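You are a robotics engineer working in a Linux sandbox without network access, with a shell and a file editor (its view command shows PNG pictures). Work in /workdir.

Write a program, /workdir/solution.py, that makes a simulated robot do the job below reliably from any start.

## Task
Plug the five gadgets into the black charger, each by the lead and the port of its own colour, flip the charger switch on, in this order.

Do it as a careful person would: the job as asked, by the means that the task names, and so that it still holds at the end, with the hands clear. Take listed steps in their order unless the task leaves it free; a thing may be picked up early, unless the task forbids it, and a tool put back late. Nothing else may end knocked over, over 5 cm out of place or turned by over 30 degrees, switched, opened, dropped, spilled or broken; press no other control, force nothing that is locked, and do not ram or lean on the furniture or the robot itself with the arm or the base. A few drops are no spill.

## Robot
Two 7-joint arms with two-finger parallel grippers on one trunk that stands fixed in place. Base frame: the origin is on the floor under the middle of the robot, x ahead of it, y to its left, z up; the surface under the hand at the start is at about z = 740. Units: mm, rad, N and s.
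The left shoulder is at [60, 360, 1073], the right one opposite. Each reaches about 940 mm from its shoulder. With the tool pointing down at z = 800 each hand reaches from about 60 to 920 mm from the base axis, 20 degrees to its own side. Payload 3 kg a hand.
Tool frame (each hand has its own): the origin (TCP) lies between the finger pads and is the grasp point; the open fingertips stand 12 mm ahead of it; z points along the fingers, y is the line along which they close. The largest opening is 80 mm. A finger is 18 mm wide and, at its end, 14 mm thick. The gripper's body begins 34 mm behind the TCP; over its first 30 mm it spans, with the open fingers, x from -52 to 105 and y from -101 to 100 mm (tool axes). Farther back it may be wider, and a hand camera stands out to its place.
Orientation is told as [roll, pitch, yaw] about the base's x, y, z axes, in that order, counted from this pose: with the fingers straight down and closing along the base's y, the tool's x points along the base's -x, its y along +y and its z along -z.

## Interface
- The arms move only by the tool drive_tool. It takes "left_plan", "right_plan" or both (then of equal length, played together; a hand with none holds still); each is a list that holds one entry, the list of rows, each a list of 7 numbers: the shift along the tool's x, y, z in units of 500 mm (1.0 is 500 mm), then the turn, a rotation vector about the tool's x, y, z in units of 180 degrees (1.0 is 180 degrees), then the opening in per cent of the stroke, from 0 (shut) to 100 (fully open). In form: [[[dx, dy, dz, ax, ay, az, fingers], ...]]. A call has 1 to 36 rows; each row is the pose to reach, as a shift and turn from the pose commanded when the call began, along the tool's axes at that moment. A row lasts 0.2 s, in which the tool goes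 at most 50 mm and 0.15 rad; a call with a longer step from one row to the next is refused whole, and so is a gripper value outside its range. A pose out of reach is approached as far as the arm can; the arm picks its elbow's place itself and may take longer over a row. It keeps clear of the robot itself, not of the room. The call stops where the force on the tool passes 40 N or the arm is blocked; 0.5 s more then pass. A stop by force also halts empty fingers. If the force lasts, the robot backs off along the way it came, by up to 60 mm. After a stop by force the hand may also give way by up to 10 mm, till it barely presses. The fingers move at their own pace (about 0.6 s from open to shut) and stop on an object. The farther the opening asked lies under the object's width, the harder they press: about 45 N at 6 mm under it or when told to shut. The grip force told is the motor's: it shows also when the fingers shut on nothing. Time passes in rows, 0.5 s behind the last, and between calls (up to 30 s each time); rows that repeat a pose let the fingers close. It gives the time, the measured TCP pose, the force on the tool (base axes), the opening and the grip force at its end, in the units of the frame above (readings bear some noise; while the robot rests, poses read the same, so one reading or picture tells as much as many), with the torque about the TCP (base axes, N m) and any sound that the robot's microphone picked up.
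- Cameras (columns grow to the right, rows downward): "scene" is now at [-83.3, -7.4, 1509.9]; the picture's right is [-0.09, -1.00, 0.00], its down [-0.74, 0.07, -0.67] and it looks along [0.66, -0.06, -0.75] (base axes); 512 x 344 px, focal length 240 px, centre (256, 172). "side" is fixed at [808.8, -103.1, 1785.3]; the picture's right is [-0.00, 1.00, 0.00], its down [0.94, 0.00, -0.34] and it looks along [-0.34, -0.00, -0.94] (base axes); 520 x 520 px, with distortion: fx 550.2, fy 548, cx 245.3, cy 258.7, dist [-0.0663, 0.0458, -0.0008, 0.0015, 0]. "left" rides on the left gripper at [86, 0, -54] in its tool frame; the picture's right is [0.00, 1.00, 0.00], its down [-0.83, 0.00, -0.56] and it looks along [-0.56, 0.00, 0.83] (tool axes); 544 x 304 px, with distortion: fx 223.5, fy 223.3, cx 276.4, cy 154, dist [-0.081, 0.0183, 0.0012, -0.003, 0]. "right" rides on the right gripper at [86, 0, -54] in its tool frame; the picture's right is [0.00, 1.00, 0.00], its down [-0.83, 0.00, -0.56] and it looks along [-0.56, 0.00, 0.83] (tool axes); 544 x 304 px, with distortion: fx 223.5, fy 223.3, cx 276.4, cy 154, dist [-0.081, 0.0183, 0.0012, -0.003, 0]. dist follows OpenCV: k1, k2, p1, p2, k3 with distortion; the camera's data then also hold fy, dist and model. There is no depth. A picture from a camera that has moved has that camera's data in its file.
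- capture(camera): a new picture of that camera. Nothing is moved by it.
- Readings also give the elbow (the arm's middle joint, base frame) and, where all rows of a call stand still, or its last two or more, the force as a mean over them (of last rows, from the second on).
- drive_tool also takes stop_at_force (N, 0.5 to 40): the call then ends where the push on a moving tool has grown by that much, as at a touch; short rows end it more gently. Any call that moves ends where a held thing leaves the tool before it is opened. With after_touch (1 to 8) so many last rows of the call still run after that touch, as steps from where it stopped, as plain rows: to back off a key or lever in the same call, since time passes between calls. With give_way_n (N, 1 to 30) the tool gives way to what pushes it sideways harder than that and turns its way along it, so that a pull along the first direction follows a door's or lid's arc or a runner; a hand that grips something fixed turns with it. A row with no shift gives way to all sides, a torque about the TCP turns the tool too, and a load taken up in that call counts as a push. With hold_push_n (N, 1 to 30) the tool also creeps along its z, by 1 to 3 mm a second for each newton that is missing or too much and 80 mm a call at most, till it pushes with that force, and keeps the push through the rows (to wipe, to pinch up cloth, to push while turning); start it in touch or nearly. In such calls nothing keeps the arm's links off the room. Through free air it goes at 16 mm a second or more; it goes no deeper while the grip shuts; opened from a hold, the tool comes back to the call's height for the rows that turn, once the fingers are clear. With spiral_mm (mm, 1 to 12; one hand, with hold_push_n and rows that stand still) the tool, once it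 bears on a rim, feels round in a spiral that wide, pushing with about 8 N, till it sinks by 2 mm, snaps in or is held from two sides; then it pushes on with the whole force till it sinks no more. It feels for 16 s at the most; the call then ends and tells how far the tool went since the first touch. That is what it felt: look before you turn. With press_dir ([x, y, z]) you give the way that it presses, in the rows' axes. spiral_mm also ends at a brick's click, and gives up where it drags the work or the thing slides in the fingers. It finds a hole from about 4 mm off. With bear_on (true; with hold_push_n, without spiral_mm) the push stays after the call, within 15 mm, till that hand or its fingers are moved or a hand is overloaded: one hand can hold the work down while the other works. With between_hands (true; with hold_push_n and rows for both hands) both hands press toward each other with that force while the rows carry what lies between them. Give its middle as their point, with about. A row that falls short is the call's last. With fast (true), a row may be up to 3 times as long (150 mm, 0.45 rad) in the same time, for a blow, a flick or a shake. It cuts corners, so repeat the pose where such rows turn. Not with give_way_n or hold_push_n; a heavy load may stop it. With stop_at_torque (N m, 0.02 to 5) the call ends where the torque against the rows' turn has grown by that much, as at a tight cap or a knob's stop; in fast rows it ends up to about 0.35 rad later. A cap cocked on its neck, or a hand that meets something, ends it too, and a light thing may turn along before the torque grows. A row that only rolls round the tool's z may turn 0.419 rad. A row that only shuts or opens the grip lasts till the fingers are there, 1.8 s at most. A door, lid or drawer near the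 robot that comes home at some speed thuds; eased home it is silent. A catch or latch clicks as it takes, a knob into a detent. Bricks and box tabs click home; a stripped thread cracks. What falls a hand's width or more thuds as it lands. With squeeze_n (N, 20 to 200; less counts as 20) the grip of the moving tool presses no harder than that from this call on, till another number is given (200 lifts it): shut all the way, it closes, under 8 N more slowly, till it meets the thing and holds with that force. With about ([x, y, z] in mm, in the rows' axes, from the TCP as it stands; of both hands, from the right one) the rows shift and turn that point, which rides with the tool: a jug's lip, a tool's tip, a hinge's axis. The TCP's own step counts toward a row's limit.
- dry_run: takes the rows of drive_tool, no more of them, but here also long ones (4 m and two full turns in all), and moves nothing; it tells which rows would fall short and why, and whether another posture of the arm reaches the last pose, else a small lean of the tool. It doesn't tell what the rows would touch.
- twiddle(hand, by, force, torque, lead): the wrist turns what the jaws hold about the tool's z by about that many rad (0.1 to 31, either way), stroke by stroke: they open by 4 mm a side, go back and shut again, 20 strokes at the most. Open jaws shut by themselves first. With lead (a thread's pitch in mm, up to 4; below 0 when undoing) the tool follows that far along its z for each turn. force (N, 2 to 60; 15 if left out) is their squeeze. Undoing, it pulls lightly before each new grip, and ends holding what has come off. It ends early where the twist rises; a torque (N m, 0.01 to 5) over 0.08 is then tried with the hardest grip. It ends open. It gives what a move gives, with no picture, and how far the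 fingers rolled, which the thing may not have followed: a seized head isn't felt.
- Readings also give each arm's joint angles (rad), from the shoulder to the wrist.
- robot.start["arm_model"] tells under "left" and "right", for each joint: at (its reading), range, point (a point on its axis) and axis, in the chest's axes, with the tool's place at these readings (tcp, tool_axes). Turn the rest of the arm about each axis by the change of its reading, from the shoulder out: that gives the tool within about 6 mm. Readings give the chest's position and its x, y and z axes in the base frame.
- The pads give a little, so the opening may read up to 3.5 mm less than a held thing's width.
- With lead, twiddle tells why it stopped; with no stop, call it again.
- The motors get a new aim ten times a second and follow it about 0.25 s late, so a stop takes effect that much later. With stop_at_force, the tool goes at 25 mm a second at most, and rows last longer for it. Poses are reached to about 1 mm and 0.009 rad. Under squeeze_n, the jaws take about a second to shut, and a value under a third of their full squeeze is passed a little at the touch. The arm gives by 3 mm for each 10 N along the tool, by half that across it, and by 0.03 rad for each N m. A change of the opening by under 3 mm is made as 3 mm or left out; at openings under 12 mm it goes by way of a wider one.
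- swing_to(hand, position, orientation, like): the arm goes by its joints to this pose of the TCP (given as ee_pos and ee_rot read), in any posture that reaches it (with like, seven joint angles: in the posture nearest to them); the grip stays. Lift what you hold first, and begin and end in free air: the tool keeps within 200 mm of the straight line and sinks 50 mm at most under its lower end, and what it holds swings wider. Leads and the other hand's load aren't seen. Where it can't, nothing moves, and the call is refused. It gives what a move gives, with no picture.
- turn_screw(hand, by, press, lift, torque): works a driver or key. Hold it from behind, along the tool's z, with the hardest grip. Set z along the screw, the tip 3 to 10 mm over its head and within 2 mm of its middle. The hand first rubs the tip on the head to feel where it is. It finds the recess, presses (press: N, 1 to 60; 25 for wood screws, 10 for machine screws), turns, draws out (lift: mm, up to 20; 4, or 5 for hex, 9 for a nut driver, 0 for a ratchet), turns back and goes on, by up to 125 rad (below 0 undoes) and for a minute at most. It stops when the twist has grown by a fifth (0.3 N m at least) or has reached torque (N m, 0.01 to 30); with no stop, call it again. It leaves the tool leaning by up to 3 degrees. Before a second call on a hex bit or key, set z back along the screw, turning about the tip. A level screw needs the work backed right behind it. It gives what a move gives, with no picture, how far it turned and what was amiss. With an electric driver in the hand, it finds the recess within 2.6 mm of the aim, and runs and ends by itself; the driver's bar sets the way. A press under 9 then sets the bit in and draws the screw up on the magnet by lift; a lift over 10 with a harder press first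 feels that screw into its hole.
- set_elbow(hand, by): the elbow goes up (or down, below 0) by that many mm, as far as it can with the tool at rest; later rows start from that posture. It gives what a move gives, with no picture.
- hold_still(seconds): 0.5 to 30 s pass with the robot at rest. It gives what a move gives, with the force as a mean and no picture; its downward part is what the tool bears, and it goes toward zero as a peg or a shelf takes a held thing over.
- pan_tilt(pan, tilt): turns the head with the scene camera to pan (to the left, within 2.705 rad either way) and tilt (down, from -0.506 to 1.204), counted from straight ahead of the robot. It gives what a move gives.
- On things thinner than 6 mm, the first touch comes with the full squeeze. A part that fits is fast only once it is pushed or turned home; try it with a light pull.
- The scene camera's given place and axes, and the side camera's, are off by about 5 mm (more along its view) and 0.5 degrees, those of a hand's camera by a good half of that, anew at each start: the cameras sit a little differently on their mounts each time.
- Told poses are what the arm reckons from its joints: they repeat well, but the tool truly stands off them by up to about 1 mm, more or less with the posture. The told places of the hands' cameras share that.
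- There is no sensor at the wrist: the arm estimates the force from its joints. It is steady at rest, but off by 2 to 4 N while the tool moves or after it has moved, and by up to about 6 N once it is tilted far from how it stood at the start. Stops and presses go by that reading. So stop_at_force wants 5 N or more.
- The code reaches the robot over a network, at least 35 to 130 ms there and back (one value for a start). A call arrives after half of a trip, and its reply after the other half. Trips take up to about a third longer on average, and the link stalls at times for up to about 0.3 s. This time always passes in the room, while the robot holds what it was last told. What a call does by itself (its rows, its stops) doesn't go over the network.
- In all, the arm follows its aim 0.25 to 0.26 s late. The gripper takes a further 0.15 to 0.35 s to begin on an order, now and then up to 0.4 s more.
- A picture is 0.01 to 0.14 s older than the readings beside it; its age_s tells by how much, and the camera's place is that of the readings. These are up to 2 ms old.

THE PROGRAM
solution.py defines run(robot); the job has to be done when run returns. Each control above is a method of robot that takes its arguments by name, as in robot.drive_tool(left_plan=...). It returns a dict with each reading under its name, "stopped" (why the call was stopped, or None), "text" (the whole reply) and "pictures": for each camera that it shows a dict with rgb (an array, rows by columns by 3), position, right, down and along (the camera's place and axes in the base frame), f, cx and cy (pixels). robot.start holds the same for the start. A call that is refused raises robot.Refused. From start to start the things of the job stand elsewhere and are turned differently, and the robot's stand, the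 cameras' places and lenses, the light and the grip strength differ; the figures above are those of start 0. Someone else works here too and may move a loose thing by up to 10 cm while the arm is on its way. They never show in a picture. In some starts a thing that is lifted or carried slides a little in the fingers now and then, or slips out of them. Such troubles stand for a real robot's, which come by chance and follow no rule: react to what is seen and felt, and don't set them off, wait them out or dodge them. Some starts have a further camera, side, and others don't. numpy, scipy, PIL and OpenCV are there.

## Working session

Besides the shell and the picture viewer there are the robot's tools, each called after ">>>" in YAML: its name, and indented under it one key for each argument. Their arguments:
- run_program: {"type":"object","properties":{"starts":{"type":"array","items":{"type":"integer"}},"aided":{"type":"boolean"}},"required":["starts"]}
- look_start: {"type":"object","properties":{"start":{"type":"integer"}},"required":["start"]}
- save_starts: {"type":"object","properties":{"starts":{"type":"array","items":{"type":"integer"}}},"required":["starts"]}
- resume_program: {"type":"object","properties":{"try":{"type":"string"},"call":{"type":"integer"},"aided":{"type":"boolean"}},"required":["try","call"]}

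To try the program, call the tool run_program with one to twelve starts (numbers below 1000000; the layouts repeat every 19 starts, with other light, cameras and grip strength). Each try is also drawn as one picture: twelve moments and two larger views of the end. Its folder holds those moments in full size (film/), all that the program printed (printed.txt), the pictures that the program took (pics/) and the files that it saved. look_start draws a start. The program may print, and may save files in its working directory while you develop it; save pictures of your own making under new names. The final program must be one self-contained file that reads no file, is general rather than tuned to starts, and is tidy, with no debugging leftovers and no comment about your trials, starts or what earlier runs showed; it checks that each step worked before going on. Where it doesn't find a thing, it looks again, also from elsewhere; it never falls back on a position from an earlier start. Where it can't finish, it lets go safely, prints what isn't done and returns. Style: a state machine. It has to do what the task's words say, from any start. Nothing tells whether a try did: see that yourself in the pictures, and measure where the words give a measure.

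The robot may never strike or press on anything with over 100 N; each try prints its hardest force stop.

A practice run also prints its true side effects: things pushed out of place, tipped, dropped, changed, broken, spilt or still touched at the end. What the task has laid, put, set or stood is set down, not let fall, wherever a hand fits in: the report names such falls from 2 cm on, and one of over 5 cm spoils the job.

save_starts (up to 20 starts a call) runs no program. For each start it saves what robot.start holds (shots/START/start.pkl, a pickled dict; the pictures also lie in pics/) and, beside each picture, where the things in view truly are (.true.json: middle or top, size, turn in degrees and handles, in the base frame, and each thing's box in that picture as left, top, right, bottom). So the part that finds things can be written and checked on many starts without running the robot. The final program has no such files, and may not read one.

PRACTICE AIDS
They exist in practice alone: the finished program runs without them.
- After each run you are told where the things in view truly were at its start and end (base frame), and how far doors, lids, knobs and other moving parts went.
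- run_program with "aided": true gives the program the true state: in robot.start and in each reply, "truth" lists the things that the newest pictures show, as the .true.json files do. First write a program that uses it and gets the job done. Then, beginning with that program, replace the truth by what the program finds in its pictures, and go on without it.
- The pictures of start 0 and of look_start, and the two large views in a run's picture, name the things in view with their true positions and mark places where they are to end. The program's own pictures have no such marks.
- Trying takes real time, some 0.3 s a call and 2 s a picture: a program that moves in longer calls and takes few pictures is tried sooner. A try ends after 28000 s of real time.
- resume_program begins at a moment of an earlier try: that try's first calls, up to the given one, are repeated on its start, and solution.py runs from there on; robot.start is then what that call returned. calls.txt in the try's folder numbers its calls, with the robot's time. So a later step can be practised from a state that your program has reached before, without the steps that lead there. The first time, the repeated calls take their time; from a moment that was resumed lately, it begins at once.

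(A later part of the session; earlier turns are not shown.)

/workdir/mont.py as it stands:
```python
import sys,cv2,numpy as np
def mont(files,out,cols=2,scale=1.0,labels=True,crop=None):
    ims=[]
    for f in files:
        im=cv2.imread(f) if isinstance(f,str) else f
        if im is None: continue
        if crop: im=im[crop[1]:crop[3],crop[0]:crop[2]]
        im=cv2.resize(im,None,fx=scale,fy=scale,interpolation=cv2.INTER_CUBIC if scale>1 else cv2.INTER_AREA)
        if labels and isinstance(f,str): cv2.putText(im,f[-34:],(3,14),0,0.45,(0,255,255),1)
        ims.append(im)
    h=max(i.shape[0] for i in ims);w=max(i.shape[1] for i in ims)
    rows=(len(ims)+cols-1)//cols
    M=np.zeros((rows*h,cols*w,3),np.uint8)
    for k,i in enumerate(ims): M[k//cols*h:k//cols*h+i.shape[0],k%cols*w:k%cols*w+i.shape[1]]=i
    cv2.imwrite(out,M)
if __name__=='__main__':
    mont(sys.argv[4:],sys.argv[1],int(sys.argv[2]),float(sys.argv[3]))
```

```bash
cd /workdir; cat src/h_plan.py
```

```text
# --------------------------------------------------------------------------- planning

PLUG_OPENING, PUSH_OPENING = 24.0, 36.0
PUSH_LEAN, PUSH_HEIGHT = 40.0, 38.0
PUSH_TIP = 12 * np.sin(np.radians(PUSH_LEAN)) + 9 * np.cos(np.radians(PUSH_LEAN))
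LAYING_RUN = 100.0
PORT_SIGHTS = ((-70, 0, 130), (-50, 0, 66), (-60, 22, 95), (-60, -22, 95), (-95, 0, 80))


@dataclass(frozen=True)
class Grasp:
    """How the hand stands to a plug: its angles, and how far along the plug and above the
    table the fingertips are."""
    lean: float
    roll: float = 0.0
    turn: float = 0.0
    along: float = -5.0
    lift: float = 1.0

    @cached_property
    def tips(self):
        half = PLUG_OPENING / 2 + 14
        return box(-9, 9, -half, half, 12, 12) @ Pose(0, 0, 0, self.turn, self.lean,
                                                      self.roll).rotation.T

    @cached_property
    def landing(self):
        """Points beside the plug that the fingers sweep as they shut."""
        return grid(self.along + np.arange(-11, 12, 2), np.r_[-28:-9:2, 10:29:2], [3])[:, :, 0]

    def pose(self, plug):
        u, v, _ = self.tips.mean(axis=0)
        return Pose.at(plug.to_base([self.along - u, -v, self.lift - self.tips[:, 2].min()]),
                       plug.yaw + self.turn, self.lean, self.roll)


FIRM_GRASPS = [Grasp(24), Grasp(28, along=-8), Grasp(17)]
ANY_GRASPS = [Grasp(lean, roll, turn, along) for roll in (0, 10, -10, 20, -20)
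              for turn in (0, 180) for lean in (15, 0) for along in (-3, 4, -10)]


class Planner:
    """Finds moves that the arms can make without touching what they shouldn't."""

    def __init__(self, room, arms):
        self.room, self.arms = room, arms

    def nearer_first(self, point):
        return sorted(self.arms, key=lambda arm: -arm.side * point[1])

    def fits(self, arm, poses, opening, margin, **options):
        return (max(map(arm.strain, poses)) < 0.994
                and self.room.hand_clearance(arm, poses, opening, **options) >= margin)

    def first_fit(self, arm, poses, opening, margin=12):
        return next((pose for pose in poses if self.fits(arm, [pose], opening, margin)), None)

    def routes(self, arm, goal, opening):
        """Free paths to a pose, the shortest first."""
        room, ends = self.room, [arm.aim, arm.wound(goal)]
        margin = min([11] + [room.hand_clearance(arm, [pose], opening) for pose in ends]) - 1
        front = room.charger.x if room.charger else np.inf
        paths = {}
        for height, back in itertools.product((0, 130, 200, 290), (-np.inf, 110, 170)):
            limit = front - back if back > 0 else np.inf
            paths[tuple(replace(pose.at_least(room.table + height), x=min(pose.x, limit))
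                        for pose in ends)] = None
        for path in sorted(([ends[0], *middle, ends[1]] for middle in paths),
                           key=lambda path: len(between(path, 10, 90))):
            if room.hand_clearance(arm, path, opening) >= margin:
                yield path[1:]

    def drift(self, colour):
        """The v at which a push brings a gadget to the batten, and how far it can be steered."""
        gap, v, turn = self.room.stance(colour)
        return v + max(gap, 0) * np.tan(np.radians(turn / 2)), 0.15 * gap + 4 if gap > -8 else -1

    def slots(self):
        """For each gadget the v at which it is to be backed: all in a row beside the charger, as
        near as can be to where a push brings them, with more room for those that are carried."""
        room, slots = self.room, {}
        for side in (1, -1):
            row = sorted((colour for colour in COLOURS if side * GADGETS[colour].side > 0),
                         key=lambda colour: GADGETS[colour].lead)
            natural, play = np.transpose([self.drift(colour) for colour in row])
            halves = np.array([GADGETS[colour].width / 2 + 2 for colour in row])
            packed = CHARGER[2][3] + 2 * np.cumsum(halves) - halves
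            spare = BATTEN[3] - 28 - packed[-1]
            weights = np.array([5.0 if room.is_backed(colour) else 1.0 for colour in row])
            weights[(play < 0) | (side * natural < packed - play)] = 0.05
            gaps, _ = nnls(np.tri(len(row)) * weights[:, None],
                           np.clip(side * natural - packed, 0, spare) * weights)
            gaps = np.append(gaps, spare - gaps.sum())
            for k, colour in enumerate(row):
                if abs(packed[k] + gaps[:k + 1].sum() - side * natural[k]) > max(play[k], 0):
                    margin = min(14, (gaps[k] + gaps[k + 1]) / 2)
                    gaps[k:k + 2] += np.clip(0, margin - gaps[k], gaps[k + 1] - margin) * np.array([1, -1])
                slots[colour] = side * (packed[k] + gaps[:k + 1].sum())
        return slots

    def gadget_sight(self, arm, colour):
        frame = self.room.gadgets[colour]
        return self.first_fit(arm, [Pose.at(frame.to_base(point), frame.yaw, lean)
                                    for point, lean in (((-85, 0, 150), 0), ((-70, 0, 200), -5),
                                                        ((-60, 0, 260), -15), ((-150, 0, 260), 0))], 80)

    def stages(self, colour, v):
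        """Where a gadget may be set down: before its slot or, on the way, behind the batten."""
        room = self.room
        gaps = [8, 20] + [BATTEN[0] - BATTEN[1] - GADGETS[colour].depth - 5] * int(
            room.stance(colour)[0] < -8)
        frames = [room.slot(colour, v, gap) for gap in gaps]
        if abs(room.stance(colour)[1] - v) < 4 and abs(room.stance(colour)[2]) < 4:
            return frames[:1] if frames[0].distance(room.gadgets[colour]) > 8 else []
        return frames

    def push(self, arm, colour, v):
        """Poses in which the fingertips push a gadget's face toward its slot, as far as its
        neighbours leave room for the hand, and about how far it then still has to go."""
        room, depth = self.room, GADGETS[colour].depth
        natural, play = self.drift(colour)
        if abs(v - natural) > play:
            return None
        backs = [frame.shifted(depth) for frame in (room.gadgets[colour], room.slot(colour, v))]
        backs = [Pose.at(back.origin, back.yaw) for back in backs]
        frames = [Frame.at(back.position, back.yaw).shifted(-depth)
                  for back in backs[:1] + between(backs, 4, 2)]
        if room.gadget_clearance(colour, frames, without=("batten",)) < -2:
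            return None
        poses = [Pose.at(frame.to_base([-PUSH_TIP, 0, PUSH_HEIGHT]), frame.yaw, PUSH_LEAN)
                 for frame in [frames[0].shifted(-12)] + frames]
        poses.insert(0, poses[0].moved(40 * UP - 20 * heading(poses[0].yaw)))
        clear = list(itertools.takewhile(
            lambda pose: self.fits(arm, [pose], PUSH_OPENING, 2, without=(colour,)), poses))
        return (clear, 4 * (len(poses) - len(clear))) if len(clear) >= min(len(poses), 6) else None

    def carry(self, arm, colour, goal):
        """Poses in which a gadget is approached from above, gripped, carried and set down."""
        gadget, start = GADGETS[colour], self.room.gadgets[colour]
        for hold_yaw, lean, flip in itertools.product(
                gadget.hold_yaws, (0, 12, -12, 24, -24, 28, 34, 40), (0, 180)):
            grip = arm.wound(Pose.at(start.to_base(gadget.hold), start.yaw + hold_yaw + flip, lean))
            turn = goal.yaw - start.yaw + gadget.hold_yaws[0] - hold_yaw
            end = Pose.at(goal.to_base(gadget.hold), grip.yaw + turn, lean)
            if all(self.fits(arm, [pose.moved(45 * UP), pose], 80, 2, without=without)
                   for pose, without in ((grip, ()), (end, (colour,)))):
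                if path := self.carrying_path(arm, colour, grip, end, goal):
                    return [grip.moved(45 * UP), grip] + path
        return None

    def carrying_path(self, arm, colour, grip, end, goal):
        """The lowest path with one corner on which the hand and the gadget in it stay clear."""
        hold = np.array(GADGETS[colour].hold)

        def clearance(*poses):
            yaws = [(pose, goal.yaw + pose.yaw - end.yaw) for pose in between(poses, 8, 5)]
            return self.room.gadget_clearance(colour, [
                Frame.at(pose.position - Frame(0, 0, 0, yaw).to_base(hold), yaw) for pose, yaw in yaws])

        corners = [end] + [
            replace(grip, x=grip.x + ahead * (end.x - grip.x), y=y + wide,
                    yaw=grip.yaw + turned * (end.yaw - grip.yaw))
            for wide in (0, -20, 20) for ahead, y in ((0, end.y), (1, grip.y), (0.35, end.y))
            for turned in (1, 0.5, 0)]
        for lift, corner in itertools.product((16, 49, 70), corners):
            path = [pose.moved(lift * UP) for pose in (grip, corner, end)]
            margin = min(4, clearance(path[0], path[0]), clearance(path[2], path[2])) - 1
            if (margin > -3 and self.fits(arm, path, 80, 3, without=(colour,))
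                    and clearance(*path) > margin and clearance(path[2], end) > 0):
                return path + [end]
        return None

    def can_take(self, arm, grasp, plug):
        pose = grasp.pose(plug)
        return self.fits(arm, [pose.moved(50 * UP), pose], PLUG_OPENING, 3)

    def can_insert(self, arm, grasp, port):
        seat = self.room.seat(port)
        home = grasp.pose(seat)
        return self.fits(arm, [grasp.pose(seat.shifted(-25)), home,
                               home.moved(-45 * home.rotation[:, 2])], PLUG_OPENING, 1.5,
                         without=(port,))

    def firm_grasp(self, arm, plug, port):
        """A grasp in which an arm can take a plug and put it in a port, or None."""
        seat = self.room.seat(port)
        for grasp in FIRM_GRASPS:
            turn = arm.wound(grasp.pose(plug)).yaw - arm.wound(grasp.pose(seat)).yaw
            if (abs(turn) < 150 and self.can_insert(arm, grasp, port)
                    and self.can_take(arm, grasp, plug)):
                return grasp
        return None

    def any_grasp(self, arm, plug):
        """A grasp in which an arm can move a plug, with as little lead under its fingers as can be."""
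        def cost(grasp):
            turn = arm.twist(grasp.pose(plug)) - arm.twist(Pose(0, 0, 0, grasp.turn))
            return (400 * self.room.cords(plug.to_base(grasp.landing)).mean()
                    + abs(grasp.roll) + 0.2 * grasp.turn + 0.5 * max(abs(turn) - 180, 0))

        return next((grasp for grasp in sorted(ANY_GRASPS, key=cost)
                     if self.can_take(arm, grasp, plug)), None)

    def lies_free(self, plug):
        """Whether no lead lies across a plug or where the fingers have to go."""
        beside = grid(np.arange(-14, 27, 2), (-13, -11, 11, 13), [3])[:, :, 0]
        return all(np.sum(self.room.cords(plug.to_base(points)) > 0.5) <= 2
                   for points in (beside, FIRM_GRASPS[0].landing))

    def plug_sight(self, arm, plug):
        poses = [Pose.at(plug.origin + ahead * heading(yaw) + height * UP, yaw, lean)
                 for ahead, height, lean in ((45, 80, -5), (45, 130, -10), (70, 250, -25))
                 for yaw in (plug.yaw, plug.yaw + 180, 0)]
        return self.first_fit(arm, poses, PLUG_OPENING, 8)

    def resting_place(self, arm, grasp, plug, port):
        """A clear place to lay a plug, from which a hand can put it in its port even if its lead
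        turns it somewhat."""
        room = self.room
        places = room.charger.to_base(grid(np.arange(-300, -109, 15), np.arange(-330, 331, 15), [0])
                                      .reshape(-1, 3))
        zone = grid(np.arange(-45, 36, 5), np.arange(-36, 37, 4), [3]).reshape(-1, 3)
        options = []
        for yaw in (-55, -30, 0, 30, 55):
            starts = places - LAYING_RUN * heading(yaw)
            cost = (4000 * room.cords(places[:, None] + Frame(0, 0, 0, yaw).to_base(zone)).mean(axis=1)
                    + 0.15 * np.linalg.norm(starts - plug.origin, axis=1)
                    + 0.1 * np.linalg.norm(places - room.frame(port).origin, axis=1)
                    + 0.3 * abs(wrap(yaw - plug.yaw)))
            options += [(cost, Frame.at(place, yaw)) for cost, place, start
                        in zip(cost, places, starts) if start[0] > 345]
        anchors = [room.frame(other) for other in room.plugged if other.colour == port.colour]
        takers = [taker for taker in self.arms
                  if any(self.can_insert(taker, firm, port) for firm in FIRM_GRASPS)]
        for _, place in sorted(options, key=lambda option: option[0]):
            run, turned = place.shifted(-LAYING_RUN), [place.shifted(turn=turn) for turn in (-35, 35)]
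            if (all(max(place.distance(anchor), run.distance(anchor))
                    < GADGETS[port.colour].lead - 20 for anchor in anchors)
                    and any(all(taker.strain(FIRM_GRASPS[1].pose(frame)) < 0.97 for frame in turned)
                            and self.firm_grasp(taker, place, port) for taker in takers)
                    and self.can_take(arm, grasp, place) and self.can_take(arm, grasp, run)):
                return place
        return None

    def rake(self, arm, plug):
        """A pose in which the shut fingertips stand on or just beyond a plug."""
        poses = [Pose.at(plug.origin + [beyond, 0, 16], 0, 28) for beyond in range(24, -5, -4)]
        return next((pose for pose in poses if self.fits(arm, [pose.moved(50 * UP), pose], 0, 2)),
                    None)

    def switch_press(self):
        """The arm and the pose in which the shut fingers touch only the switch's far end."""
        point, options = self.room.charger.to_base(SWITCH + [10, 0, 2]), []
        for arm, yaw, lean in itertools.product(self.arms, (0, -30, -45, -60, -90, 90),
                                                (-24, -12, 12, 24, 32)):
            pose = Pose(0, 0, 0, yaw, lean)
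            tips = box(-9, 9, -14, 14, 12, 12) @ pose.rotation.T
            tips = tips[tips[:, 2] < tips[:, 2].min() + 1]
            pose = pose.moved(point - tips[tips[:, 0] < tips[:, 0].min() + 1].mean(axis=0))
            if arm.strain(pose) < 0.98:
                room = self.room.hand_clearance(arm, [pose.moved(30 * UP), pose], 0, fingers=False)
                options.append((min(room, 15) - 0.1 * abs(lean) - 20 * arm.strain(pose), arm, pose))
        return max(options, key=lambda option: option[0])[1:]
```

```bash
cd /workdir; cat src/i_job.py; cat d2.py hook.py mk.sh build.sh ed.py
```

```text
# --------------------------------------------------------------------------- the job

class Trouble(Exception):
    """A step didn't work; the hand lets go and the room is looked at anew."""


class Job:
    """The state machine. Each state does its step, checks it, and returns the next state."""
    MAX_STEPS, MAX_SETBACKS = 250, 15

    def __init__(self, robot):
        self.robot, self.room = robot, Room()
        self.arms = [Arm(robot, hand) for hand in HANDS]
        self.plan = Planner(self.room, self.arms)
        self.setbacks = Counter()
        self.resting_height = None
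        self.switched_on = False

    def run(self):
        state = self.survey
        for _ in range(self.MAX_STEPS):
            try:
                state = state()
            except (Trouble, self.robot.Refused) as trouble:
                state = self.setback("room", trouble, self.recover)
            if state is None or sum(self.setbacks.values()) > self.MAX_SETBACKS:
                break
        self.finish()

    def setback(self, subject, what, state):
        print(what)
        self.setbacks[subject] += 1
        return state

    # ---- moving about

    def move(self, *poses, **options):
        if not self.arm.move(*poses, **options):
            raise Trouble(f"The {self.arm.hand} hand was stopped on its way.")

    def go(self, goal, opening=None, step=45.0):
        """Take the working arm to a pose on a free path. The tool only leans out beyond the line
        of the forearm with the elbow aside, for then the wrist can turn over."""
        if goal is None:
            raise Trouble("There is no room for the hand.")
        arm = self.arm
        if arm.bend(goal) < 6 and arm.elbow_aside < 130:
            arm.raise_elbow(-60)
        for by in (0, -80, 300):
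            if by:
                arm.raise_elbow(by)
            for path in self.plan.routes(arm, goal, arm.opening if opening is None else opening):
                if arm.reaches(*path):
                    self.move(*path, opening=opening, step=step, rest=1)
                    return arm.reckon()
        raise Trouble(f"The {arm.hand} hand has no free path.")

    def look_from(self, pose, opening=None, step=45.0):
        self.go(pose, opening, step)
        return self.arm.look()

    def park(self):
        pose = Pose(590, self.arm.side * 500, 1080)
        if np.linalg.norm(self.arm.aim.position - pose.position) > 10:
            self.go(pose, 80)
            if self.arm.elbow_aside > 60:
                self.arm.raise_elbow(300)

    def work_with(self, arm):
        if arm is not self.arm:
            self.park()
            self.arm = arm

    def let_go(self):
        """Set down whatever the hand holds, open it and draw it back."""
        arm = self.arm
        if self.resting_height is not None and arm.width > 2:
            arm.move(replace(arm.aim, z=self.resting_height), step=4, stop_at_force=10)
        self.resting_height = None
        if arm.opening < arm.width + 5:
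            arm.grip(PLUG_OPENING if arm.width < 20 else 80)
        arm.move(arm.aim.moved(-45 * arm.aim.rotation[:, 2]), step=15)

    # ---- states: finding things

    def survey(self):
        """Find the charger and the gadgets, each time from somewhat different places."""
        room, views = self.room, []
        shift = min(self.setbacks["survey"], 1) * 50 * heading(137 * self.setbacks["survey"])
        for arm in (self.arm, *self.arms):
            self.arm = arm
            self.park()
        for arm in self.arms:
            self.work_with(arm)
            poses = (Pose(560, arm.side * 380, 1010), Pose(700, arm.side * 260, 1030, 0, -15),
                     Pose(560, arm.side * 250, 1030, 0, -35), Pose(580, arm.side * 30, 1010))
            own = [self.look_from(pose.moved(shift * [0.4, 1, 0]), 80) for pose in poses]
            if not (arm.camera.mount.any() or calibrate(own)):
                return self.setback("survey", "The fingers don't show clearly.", self.survey)
            views += own[1:]
        room.charger = room.charger or find_charger(views, room.table)
        if room.charger is None:
            return self.setback("survey", "The charger isn't found.", self.survey)
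        if missing := room.find_gadgets(views):
            return self.setback("survey", f"Gadgets not found: {', '.join(missing)}.", self.survey)
        for view in views:
            room.read_rings(view)
        return self.arrange

    def recover(self):
        self.let_go()
        return self.survey

    def sight_gadget(self, colour):
        """Look at a gadget from close by."""
        view = self.look_from(self.plan.gadget_sight(self.arm, colour), 80)
        if self.room.fit_gadget([view], colour, self.room.gadgets[colour]) < 0.4:
            raise Trouble(f"The {colour} gadget isn't where it was.")

    # ---- states: backing the gadgets

    def arrange(self):
        """Choose the next gadget to back against the batten, and the way to do it."""
        room, plan, slots = self.room, self.plan, self.plan.slots()
        todo = [(colour, arm) for colour in COLOURS if Port(colour, False) not in room.plugged
                and not (room.is_backed(colour) and abs(room.stance(colour)[1] - slots[colour]) < 8)
                for arm in plan.nearer_first(room.gadgets[colour].origin)]
        if not todo:
            return self.choose
        pushes = [(self.setbacks[colour, "push"], push[1] > 0,
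                   arm is not plan.nearer_first(room.gadgets[colour].origin)[0],
                   arm is not self.arm, push[1] - room.stance(colour)[0], colour, arm)
                  for colour, arm in todo if self.setbacks[colour, "push"] % 3 < 2
                  and (push := plan.push(arm, colour, slots[colour]))]
        if pushes:
            return partial(self.push, *min(pushes, key=lambda push: push[:5])[5:])
        for colour, arm in sorted(todo, key=lambda job: -abs(plan.drift(job[0])[0] - slots[job[0]])):
            if any(plan.carry(arm, colour, goal) for goal in plan.stages(colour, slots[colour])):
                return partial(self.carry, colour, arm)
        raise Trouble(f"The {todo[0][0]} gadget can't be brought to the batten.")

    def push(self, colour, arm):
        """Push a gadget back with the fingertips, which also turns it square."""
        room = self.room
        self.work_with(arm)
        self.sight_gadget(colour)
        push = self.plan.push(arm, colour, self.plan.slots()[colour])
        if push is None:
            return self.arrange
        (above, start, *path), left = push
        forward, gap = heading(path[-1].yaw), room.stance(colour)[0]
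        self.go(above, PUSH_OPENING)
        self.move(start, step=15)
        arm.move(*path, step=4, stop_at_force=12)
        felt = (not left and (arm.measured.position - path[-1].position) @ forward > -9
                and arm.press(path[-1], forward, lead=3.5, limit=10) < 10)
        here = arm.measured
        room.gadgets[colour] = Frame(here.x, here.y, room.table, here.yaw).shifted(PUSH_TIP)
        self.move(arm.aim.moved(-15 * forward), arm.aim.moved(40 * UP - 35 * forward), step=15)
        self.sight_gadget(colour)
        if felt and room.stance(colour)[0] < 9 and abs(room.stance(colour)[2]) < 5:
            room.backed[colour] = room.gadgets[colour]
        elif room.stance(colour)[0] > gap - 6:
            return self.setback((colour, "push"), f"The {colour} gadget didn't slide.", self.arrange)
        return self.arrange

    def carry(self, colour, arm):
        """Lift a gadget a little and set it down in or nearer to its slot. If it meets anything,
        put it back."""
        plan = self.plan
        self.work_with(arm)
        self.sight_gadget(colour)
        goal, poses = next(((goal, poses) for goal in plan.stages(colour, plan.slots()[colour])
                            if (poses := plan.carry(arm, colour, goal))), (None, None))
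        if poses is None:
            return self.arrange
        above, grip, *path, end = poses
        self.go(above, 80)
        self.move(grip, step=5, stop_at_force=10)
        arm.grip(0)
        if abs(arm.width - GADGETS[colour].hold_width) > 8:
            raise Trouble(f"The fingers didn't get the {colour} gadget.")
        self.resting_height = grip.z
        self.move(path[0], step=8)
        if arm.move(*path[1:], step=8, stop_at_force=12) and self.set_down(end):
            self.room.gadgets[colour] = goal
        elif arm.width > 2:
            way = path[:1] + between(path, 8, 3)
            done = np.argmin([np.linalg.norm(pose.position - arm.aim.position) for pose in way])
            self.move(*way[done::-1], step=8)
            self.set_down(grip)
            self.setback(colour, f"The {colour} gadget met something on its way.", None)
        self.resting_height = None
        arm.grip(80)
        self.move(arm.aim.moved(45 * UP), step=15)
        self.setbacks[colour, "push"] += -self.setbacks[colour, "push"] % 3
        self.sight_gadget(colour)
        return self.arrange

    def set_down(self, pose):
        """Lower what the hand holds till it touches. False if that is well above the table."""
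        self.arm.move(pose.moved(-2 * UP), step=3, stop_at_force=9)
        return self.arm.measured.z < pose.z + 18

    # ---- states: plugging in

    def next_port(self, colour):
        return next((port for port in PORTS
                     if port.colour == colour and port not in self.room.plugged), None)

    def choose(self):
        """Look over the leads and choose the next plug, those near the gadgets first."""
        room, plan = self.room, self.plan
        ports = [port for port in map(self.next_port, COLOURS) if port]
        if not ports:
            return self.inspect
        shift = min(self.setbacks["leads"], 1) * 70 * heading(137 * self.setbacks["leads"])
        views = [self.look_from(Pose(room.charger.x - 140, y, room.table + 290, 0, -35).moved(shift))
                 for y in (self.arm.side * 260, self.arm.side * -110)]
        room.overviews += views
        options = []
        for port in ports:
            room.find_loose(views, port.colour)
            for plug in room.loose[port.colour]:
                cost = (150 * self.setbacks[port.colour] - room.charger.to_local(plug.origin)[0]
                        + 80 * port.on_charger)
                for arm in plan.nearer_first(plug.origin):
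                    if plan.firm_grasp(arm, plug, port):
                        options.append((cost, self.pick, port, plug, arm))
                    elif grasp := plan.any_grasp(arm, plug):
                        options.append((cost + 60 + 0.1 * grasp.turn, self.pick, port, plug, arm))
                    elif plan.rake(arm, plug):
                        options.append((cost + 200, self.rake, port, plug, arm))
        if not options:
            return self.setback("leads", "No plug shows where a hand can take it.", self.choose)
        return partial(*min(options, key=lambda option: option[0])[1:])

    def sight_plug(self, colour, plug):
        """Look at a plug from close by. Returns where it lies, or None."""
        view = self.look_from(self.plan.plug_sight(self.arm, plug), PLUG_OPENING)
        self.room.overviews.append(view)
        found = [frame for _, frame in self.room.plugs_in(view, colour, plug.origin, 60)]
        return min(found, key=plug.distance, default=None)

    def rake(self, port, plug, arm):
        """Draw a plug away from the gadgets, where the hand has no room to grip it."""
        self.work_with(arm)
        plug = self.sight_plug(port.colour, plug)
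        pose = plug and self.plan.rake(arm, plug)
        if pose:
            self.go(pose.moved(50 * UP), 0)
            arm.move(pose, step=3, stop_at_force=6)
            arm.move(arm.aim.moved([-100, 0, 0]), step=5, stop_at_force=15)
            self.move(arm.aim.moved(50 * UP), step=15)
        return self.setback(port.colour, f"A {port.colour} plug lay too near a gadget.", self.choose)

    def pick(self, port, plug, arm):
        """Take up a plug: for its port if it lies free and this hand gets there, else to lay it
        down where that is so."""
        plan, colour = self.plan, port.colour
        self.work_with(arm)
        plug = self.sight_plug(colour, plug)
        if plug is None:
            return self.setback(colour, f"The {colour} plug isn't where it was.", self.choose)
        firm = plan.lies_free(plug) and plan.firm_grasp(arm, plug, port)
        grasp = firm or plan.any_grasp(arm, plug)
        if grasp is None:
            return self.setback(colour, f"The hand can't take the {colour} plug.", self.choose)
        self.go(grasp.pose(plug).moved(50 * UP))
        pose = arm.wound(grasp.pose(plug))
        self.move(pose.moved(8 * UP), step=15)
        arm.move(pose.moved(-3.5 * UP), step=1.5, rest=2, stop_at_force=10)
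        floor = arm.measured.z + grasp.lift
        arm.move(replace(pose, z=floor), step=5)
        arm.grip(0)
        self.resting_height = floor + 1
        firm = firm and floor < pose.z + 2.5 and 10 < arm.width < 12
        if not (arm.move(pose.moved(55 * UP), step=15) and arm.width > 2):
            self.let_go()
            return self.setback(colour, f"The fingers didn't get the {colour} plug.", self.choose)
        return partial(self.insert, port, grasp) if firm else partial(self.lay, port, plug, grasp)

    def lay(self, port, plug, grasp):
        """Lay the held plug on a clear place, with its lead trailing behind it."""
        arm, plan = self.arm, self.plan
        place = plan.resting_place(arm, grasp, plug, port)
        if place is None:
            raise Trouble(f"There is no place to lay the {port.colour} plug.")
        self.go(grasp.pose(place.shifted(-LAYING_RUN)).moved(35 * UP), step=25)
        pose = arm.wound(grasp.pose(place))
        self.move(pose.moved(12 * UP), step=15)
        arm.move(pose, step=3, stop_at_force=8)
        self.resting_height = None
        self.let_go()
        self.setbacks[port, "laid"] += 0.25
        taker = next((taker for taker in plan.nearer_first(self.room.frame(port).origin)
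                      if plan.firm_grasp(taker, place, port)), arm)
        return partial(self.pick, port, place, taker)

    def sight_port(self, port, lean):
        """The frame of a port, from its ring as the hand with the plug sees it, or None."""
        room, frame, views = self.room, self.room.frame(port), []
        places = SOCKETS - room.socket(port.colour) if port.on_charger else [0]
        for point in PORT_SIGHTS:
            views.append(self.look_from(Pose.at(frame.to_base(point), frame.yaw, lean), step=25))
            if not port.on_charger and len(views) == 1:
                seen = room.fit_gadget(views, port.colour, frame) > 0.3
                if not (seen and room.is_backed(port.colour)):
                    return None
                frame = replace(room.frame(port), yaw=room.charger.yaw)
            if fit := fit_rings(views, frame, places, port.on_charger, (2, 3, 1, 0.01)):
                return fit
        return None

    def insert(self, port, grasp):
        """Put the held plug into its port and push it home."""
        arm, room = self.arm, self.room
        frame = self.sight_port(port, grasp.lean)
        if frame is None:
            self.go(grasp.pose(room.frame(port).shifted(-170)).moved(45 * UP), step=25)
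            raise Trouble(f"The ring of {port} isn't where it was.")
        forward, side = heading(frame.yaw), heading(frame.yaw + 90)
        home = arm.wound(grasp.pose(seat_in(frame)))
        for left, up in ((0, 0), (0, 2.5), (0, -2.5), (2.5, 0), (-2.5, 0)):
            line = home.moved(left * side + up * UP)
            self.move(line.moved(-(PIN + 6) * forward), step=10, rest=1)
            arm.reckon()
            self.move(line.moved(-(PIN + 1) * forward), step=2)
            for lead in (3.5, 6, 8.5):
                depth = arm.press(line, forward, lead, limit=6)
            if depth > -3:
                break
        else:
            self.move(home.moved(-40 * forward + 20 * UP), step=10)
            return self.setback(port.colour, f"The plug doesn't find {port}.",
                                partial(self.lay, port, room.frame(port).shifted(-150), grasp))
        arm.move(line.moved((depth + 0.5) * forward), step=2)
        self.resting_height = None
        room.plugged.add(port)
        self.let_go()
        self.look_from(Pose.at(frame.to_base([-50, 0, 130]), frame.yaw, 0))
        self.look_from(Pose.at(frame.to_base([0, 0, 240]), frame.yaw, -20))
        return self.choose

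    def inspect(self):
        return self.switch

    def switch(self):
        arm, pose = self.plan.switch_press()
        self.work_with(arm)
        sights = [Pose.at(self.room.charger.to_base(p), 0, l) for p, l in (((-60, -40, 130), 10), ((0, -50, 230), -10))]
        for s in sights: self.look_from(s, 80)
        self.go(pose.moved(30 * UP), 0)
        pose = arm.wound(pose)
        self.move(pose.moved(4 * UP), step=8)
        arm.press(pose, -UP, 3, 8)
        arm.press(pose, -UP, 6, 8)
        self.move(pose.moved(30 * UP), step=10)
        for s in sights: self.look_from(s, 80)
        self.switched_on = True
        return None

    def finish(self):
        """Let go, take the hands away and tell what isn't done."""
        try:
            if self.resting_height is not None:
                self.let_go()
            self.park()
        except (Trouble, self.robot.Refused) as trouble:
            print(trouble)
        undone = [f"{port} has no plug in it" for port in PORTS if port not in self.room.plugged]
        undone += ["the charger isn't switched on"] * (not self.switched_on)
        print("Not done: " + "; ".join(undone) + "." if undone else "All is plugged in and on.")


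def run(robot):
    Job(robot).run()
#HOOK
STATES=[]
def _wrap(name):
    f=getattr(Job,name)
    def g(self,*a):
        NOTE[0]=name+' '+' '.join(x.hand if isinstance(x,Arm) else str(x) if isinstance(x,(str,Port)) else str([round(k) for k in astuple(x)]) for x in a)
        R=self.room
        STATES.append(dict(n=self.robot.n,note=NOTE[0],t=max(x.reading['t'] for x in self.arms),wall=time.time()-T0,charger=R.charger and astuple(R.charger),gadgets={c:astuple(f) for c,f in R.gadgets.items()},plugged=[astuple(p) for p in R.plugged],rings=R.ring_colours.copy(),loose={c:[astuple(f) for f in l] for c,l in R.loose.items()}))
        if STOP(self,name): return None
        return f(self,*a)
    setattr(Job,name,g)
T0=time.time()
for _n in [n for n in 'survey recover arrange push carry choose rake pick lay insert inspect switch confirm reseat'.split() if hasattr(Job,n)]: _wrap(_n)
_print=print
def print(*a): STATES.append(dict(n=SPY[0].n,note='!! '+' '.join(map(str,a)),t=0,wall=time.time()-T0)); _print(SPY[0].n,*a)
SPY=[None]
def STOP(job,name): return #STOP
def run(robot):
    SPY[0]=spy=Spy(robot)
    try: Job(spy).run()
    finally: dump(spy,STATES)


import pickle, time
LOG = []
_look = Arm.look
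def look(self):
    v = _look(self)
    P = self.robot.last_picture
    LOG.append(dict(hand=self.hand, n=self.robot.n, tool=v.tool, opening=v.opening, mount=self.camera.mount.copy(), t=self.reading['t'],
                    pic={k: x for k, x in P.items() if k != 'rgb'}, png=cv2.imencode('.png', P['rgb'])[1].tobytes(), note=NOTE[0]))
    return v
NOTE = ['']
Arm.look = look
class Spy:
    def __init__(s, r):
        s.r = r; s.n = 0; s.start = r.start; s.Refused = r.Refused; s.calls = []
    def __getattr__(s, name):
        f = getattr(s.r, name)
        def g(**kw):
            s.n += 1
            out = f(**kw)
            if name == 'capture': s.last_picture = out['pictures'][kw['camera']]
            s.calls.append((s.n, name, kw, {k: x for k, x in out.items() if k != 'pictures'}))
            return out
        return g
def dump(spy, extra=None):
    pickle.dump(dict(views=LOG, calls=spy.calls, start={k: x for k, x in spy.start.items() if k != 'pictures'},
                     pics={h: spy.start['pictures'][h] for h in HANDS}, extra=extra), open('log.pkl', 'wb'))
#!/bin/bash
# mk.sh [stop condition]: dev build with logging
cd /workdir; ./build.sh
python - "$1" <<'P'
import sys
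s=open('d2.py').read().replace('#HOOK',open('hook.py').read()).replace('#STOP',sys.argv[1] or 'False')
open('solution.py','w').write(open('core.py').read()+s)
P
python -c "import ast;ast.parse(open('solution.py').read())"
#!/bin/bash
# build.sh [dev]: concatenate the parts
cd /workdir; cat src/[a-y]_*.py > core.py
if [ "$1" = final ]; then cp core.py solution.py; elif [ -n "$1" ]; then cat core.py $1 > solution.py; fi
def sub(path,a,b):
    s=open(path).read(); assert s.count(a)==1,(path,a[:80],s.count(a)); open(path,'w').write(s.replace(a,b))
def cut(path,a,z,b):
    s=open(path).read(); assert s.count(a)==1,(path,a,s.count(a)); i=s.index(a); j=s.index(z,i+len(a)) if z else len(s); open(path,'w').write(s[:i]+b+s[j:])
A,B,C,D,E,F,G,H,I=['src/'+n+'.py' for n in 'a_head b_geom c_shapes d_view e_fit f_arm g_room h_plan i_job'.split()]
```

```bash
cd /workdir; ls runs/ | tail -12; ls runs/014_start3 runs/014_start3/film; cat tl.py vw.py top.py pk.py dev.py
```

```text
012_start128
012_start129
012_start130
012_start131
012_start132
013_start7
014_start0
014_start1
014_start15
014_start3
014_start7
014_start9
runs/014_start3:
calls.txt
film
film.png
log.pkl
pics
printed.txt
solution.py

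runs/014_start3/film:
00_0s.png
01_39s.png
02_86s.png
03_129s.png
04_185s.png
05_257s.png
06_406s.png
07_561s.png
08_693s.png
09_817s.png
10_1005s.png
11_1129s.png
import sys,glob,pickle,numpy as np
def find(r): return sorted(glob.glob(f'runs/*{r}'))[-1]
def tl(r,a=0,b=99999):
    L=pickle.load(open(find(r)+'/log.pkl','rb')); 
    print(' | '.join(f"{s['n']} {s['note'].replace(' port of the charger','C').replace(' gadget','G').replace('the ','').replace(', 740','').replace(', ',',')}" for s in L['extra'] if a<=s['n']<=b and s['note'].strip() not in('arrange','choose'))[:int(sys.argv[4]) if len(sys.argv)>4 else 2500], 'wall',round(L['extra'][-1]['wall']))
def calls(r,a,b):
    L=pickle.load(open(find(r)+'/log.pkl','rb'))
    for n,name,kw,o in L['calls']:
        if a<=n<=b:
            if name=='drive_tool':
                h='left' if 'left_plan' in kw else 'right'; rows=kw[h+'_plan'][0]
                print(n,h[0],len(rows),o[h+'_ee_pos'],np.degrees(o[h+'_ee_rot']).round(1),'F',o[h+'_contact_force'],'w',o[h+'_grip_width'],(o['stopped'] or '')[:75])
            elif name=='dry_run' and 'fall short' in o['text']: print(n,o['text'][:200])
            elif name=='capture': print(n,'cap')
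if __name__=='__main__':
    if sys.argv[1]=='c': calls(sys.argv[2],int(sys.argv[3]),int(sys.argv[4]))
    else: tl(sys.argv[1],*map(int,sys.argv[2:4]))
# vw.py run n-list|a-b [cols] [scale] : logged views, upright
from dev import *
from tl import find
import sys
def sel(spec):
    r=[tuple(map(int,p.split('-'))) for p in spec.split(',')]
    return lambda i,x: any(p[0]<=x['n']<=p[-1] for p in r)
def state_room(L,n):
    s=[s for s in L['extra'] if s['n']<=n and 'gadgets' in s][-1]; R=Room()
    R.charger=s['charger'] and Frame(*s['charger']); R.gadgets={c:Frame(*f) for c,f in s['gadgets'].items()}; R.plugged={Port(*p) for p in s['plugged']}; R.ring_colours=s['rings']; R.loose={c:[Frame(*f) for f in l] for c,l in s['loose'].items()}
    return R
def lab(v,im=None):
    im=(bgr(v) if im is None else im)[::-1,::-1].copy(); cv2.putText(im,f'{v.n} {v.note[:44]}',(3,im.shape[0]-8),0,0.5,(0,255,255),1); return im
if __name__=='__main__':
    L=loadlog(find(sys.argv[1]),only=sel(sys.argv[2]))
    mont([lab(v) for v in L['V']],'v/a.png',int(sys.argv[3]) if len(sys.argv)>3 else 3,float(sys.argv[4]) if len(sys.argv)>4 else 0.8); print(len(L['V']))
# top.py run ranges : rectified top views of the overview looks
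from vw import *
def ortho(views,C,s=1.6,u=(-330,40),v=(-460,400),z=4):
    pts=C.to_base(grid(np.arange(u[1],u[0],-s),np.arange(v[1],v[0],-s),[z])[:,:,0]); im=np.zeros(pts.shape); best=np.full(pts.shape[:2],1e9)
    for w in views:
        d=np.linalg.norm((pts-w.origin)[...,:2],axis=2)+1e4*(w.sample(w.clear,pts)<0.9); m=d<best; best[m]=d[m]; im[m]=w.sample(w.rgb,pts)[m]
    return im.clip(0,255).astype(np.uint8)[...,::-1].copy()
if __name__=='__main__':
    f=sel(sys.argv[2]); L=loadlog(find(sys.argv[1]),only=lambda i,x:f(i,x) and x['note'].startswith('choose')); ims=[]
    st=[s['n'] for s in L['extra'] if s['note'].startswith('choose')]; G={}
    for v in L['V']: G.setdefault(max(n for n in st if n<v.n),[]).append(v)
    for n,vs in G.items():
        im=ortho(vs,state_room(L,n).charger); cv2.putText(im,str(n),(3,im.shape[0]-8),0,0.6,(0,0,255),2); ims.append(im)
    mont(ims,'v/a.png',int(sys.argv[3]) if len(sys.argv)>3 else 3,1.0); print(len(ims))
# pk.py run:n,... : close looks of picks, rectified about the plug, with how the grip went
from vw import *
import re
def picks(run,want=None):
    L=loadlog(find(run),only=lambda i,x:x['note'].startswith(('pick','rake','drag')))
    S=[s for s in L['extra']]; out=[]
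    for k,s in enumerate(S):
        if not s['note'].startswith(('pick','rake','drag')) or (want and s['n'] not in want): continue
        end=S[k+1]['n'] if k+1<len(S) else 1e9; nxt=S[k+1]['note'] if k+1<len(S) else ''
        vs=[v for v in L['V'] if s['n']<v.n<=end]
        if not vs: continue
        x,y,z,yaw=eval(re.search(r'\[.*?\]',s['note']).group()); f=Frame(x,y,z,yaw); v=vs[-1]
        pts=f.to_base(grid(np.arange(55,-75,-0.6),np.arange(55,-55,-0.6),[6])[:,:,0])
        im=v.sample(v.rgb,pts).clip(0,255).astype(np.uint8)[...,::-1].copy()
        h=v.hand; C=[o for n,name,kw,o in L['calls'] if v.n<n<=end and name=='drive_tool']
        low=min(C,key=lambda o:o[h+'_ee_pos'][2]) if C else None; ws=[o[h+'_grip_width'] for o in C]
        shut=[o for o in C if o[h+'_grasp_force']>20]
        if shut:
            o=shut[0]; r,p,yw=np.degrees(o[h+'_ee_rot']); P=Pose.at(o[h+'_ee_pos'],yw,-p,r); op=C[0][h+'_grip_width']
            for sd in (-1,1):
                q=f.to_local(box(-9,9,sd*op/2,sd*(op/2+14),12,12)@P.rotation.T+P.position); px=np.c_[(55-q[:,1])/.6,(55-q[:,0])/.6]
                cv2.polylines(im,[cv2.convexHull(px.astype(np.int32))],True,(0,0,0),1)
            lo=(box(-9,9,-op/2-14,op/2+14,12,12)@P.rotation.T+P.position)[:,2].min()-740
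            cv2.putText(im,f"h{lo:.1f} w{o[h+'_grip_width']:.1f} {shut[-1][h+'_grip_width']:.1f}",(2,im.shape[0]-22),0,0.45,(0,0,200),1)
        cv2.putText(im,f"{run[-3:].strip('rt')}:{s['n']} {nxt[:12]}",(2,im.shape[0]-6),0,0.45,(0,0,200),1); out.append(im)
    return out
if __name__=='__main__':
    ims=[]
    for a in sys.argv[1:]:
        r,_,w=a.partition(':'); ims+=picks(r,[int(k) for k in w.split(',')] if w else None)
    mont(ims,'v/a.png',8,1.0); print(len(ims))
import pickle,glob,numpy as np,cv2,json,time
from scipy.spatial.transform import Rotation as Rot
import core; from core import *
from mont import mont
def startcam(S,P,h):
    r,p,y=np.degrees(S[h+'_ee_rot']); return Camera(P,Pose.at(S[h+'_ee_pos'],y,-p,r))
def pngviews(run,s,h):
    S=pickle.load(open(f'shots/{s}/start.pkl','rb')); c=startcam(S,S['pictures'][h],h); out=[]
    for f in sorted(glob.glob(f'{run}/pics/*_{h}.png')):
        J=json.load(open(f[:-4]+'.json')); J['rgb']=cv2.imread(f)[...,::-1].copy(); out.append(View(c,J,80))
    return out
def bgr(v): return (v.rgb*v.camera.cast).clip(0,255).astype(np.uint8)[...,::-1].copy()
def truth(s):
    T={}
    for f in glob.glob(f'shots/{s%19}/pics/*.true.json'):
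        for t in json.load(open(f))['things']: T[t['name'],tuple(t['centre'])]=t
    return list(T.values())
def loadlog(run,calib=False,only=None):
    L=pickle.load(open((run if run.startswith('runs') else glob.glob(f'runs/{run}')[0])+'/log.pkl','rb'))
    cams={h:startcam(L['start'],L['pics'][h],h) for h in HANDS}; V=[]
    for r in L['views']:
        cams[r['hand']].mount=r['mount']
    for i,r in enumerate(L['views']):
        if only and not only(i,r): continue
        P=dict(r['pic'],rgb=cv2.imdecode(np.frombuffer(r['png'],np.uint8),1))
        v=View(cams[r['hand']],P,r['opening']); v.hand=r['hand']; v.n=r['n']; v.i=i; v.note=r['note']; V.append(v)
    if calib:
        L['ok']=[bool(calibrate([v for v in V if v.hand==h][:4])) for h in HANDS]
    L['V']=V; return L
np.set_printoptions(precision=2,suppress=True,linewidth=170)
```

View /workdir/start0/pics/000_side.png

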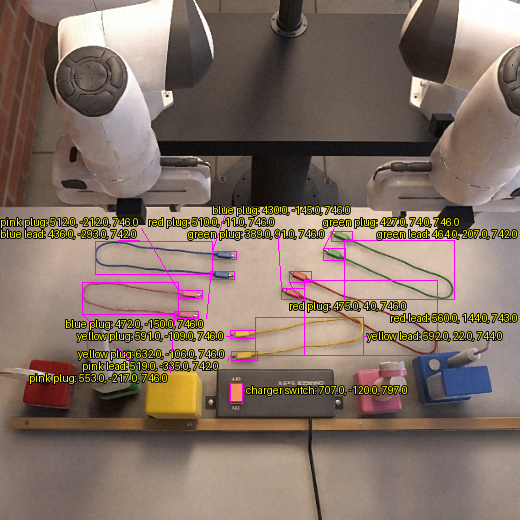

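```bash
cd /workdir; python tl.py 014_start3 0 9999 6000; python top.py 014_start3 0-9999 4
```

```text
0 survey  | 30 push red right | 43 push green right | 55 push pink left | 70 push blue left | 82 push pink left | 94 carry yellow right | 112 carry yellow right | 127 push yellow right | 146 pick pinkC [563,-48,78] right | 156 insert pinkC [24,0,0,-5,1] | 217 !! The right hand has no free path. | 217 recover  | 219 survey  | 254 pick yellowC [580,82,-89] left | 266 lay yellowC [578,76,-92] [15,10,0,-10,1] | 272 pick yellowC [544,-75,-55] left | 282 insert yellowC [24,0,0,-5,1] | 314 pick pinkG [643,-20,12] right | 326 insert pinkG [24,0,0,-5,1] | 380 !! The right hand has no free path. | 380 recover  | 382 survey  | 416 pick redC [495,120,-99] left | 428 lay redC [493,121,-100] [15,0,0,-10,1] | 434 pick redC [544,-15,-55] right | 446 insert redC [24,0,0,-5,1] | 478 pick redG [443,139,-97] right | 488 lay redG [443,135,-96] [15,0,0,-10,1] | 494 pick redG [514,-30,-55] right | 504 insert redG [24,0,0,-5,1] | 536 pick blueC [480,-112,64] right | 546 lay blueC [482,-110,65] [15,0,0,-10,1] | 552 pick blueC [544,-105,55] right | 562 lay blueC [545,-106,55] [15,0,0,4,1] | 568 pick blueC [545,-180,55] right | 578 insert blueC [24,0,0,-5,1] | 610 pick blueG [446,-93,53] left | 623 lay blueG [448,-92,52] [15,0,0,-10,1] | 629 pick blueG [529,30,55] left | 639 insert blueG [24,0,0,-5,1] | 675 pick yellowG [553,6,-131] left | 679 !! The yellow plug isn't where it was. | 686 pick greenC [440,-70,-102] left | 696 insert greenC [24,0,0,-5,1] | 748 !! The left hand has no free path. | 748 recover  | 750 survey  | 784 pick greenG [373,26,-91] right | 794 insert greenG [28,0,0,-8,1] | 827 pick yellowG [548,-2,-127] left | 833 !! The yellow plug isn't where it was. | 840 pick yellowG [554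,5,-131] left | 844 !! The yellow plug isn't where it was. | 851 pick yellowG [555,7,-130] left | 855 !! The yellow plug isn't where it was. | 862 pick yellowG [560,11,-132] left | 866 !! The yellow plug isn't where it was. | 873 pick yellowG [555,7,-130] left | 877 !! The yellow plug isn't where it was. | 884 !! No plug shows where a hand can take it. | 890 !! No plug shows where a hand can take it. | 901 !! The left hand has no free path. | 901 recover  | 903 survey  | 931 !! Gadgets not found: green. | 931 survey  | 970 !! The right hand has no free path. | 972 !! Not done: yellowG has no plug in it; charger isn't switched on. wall 1527
19
```

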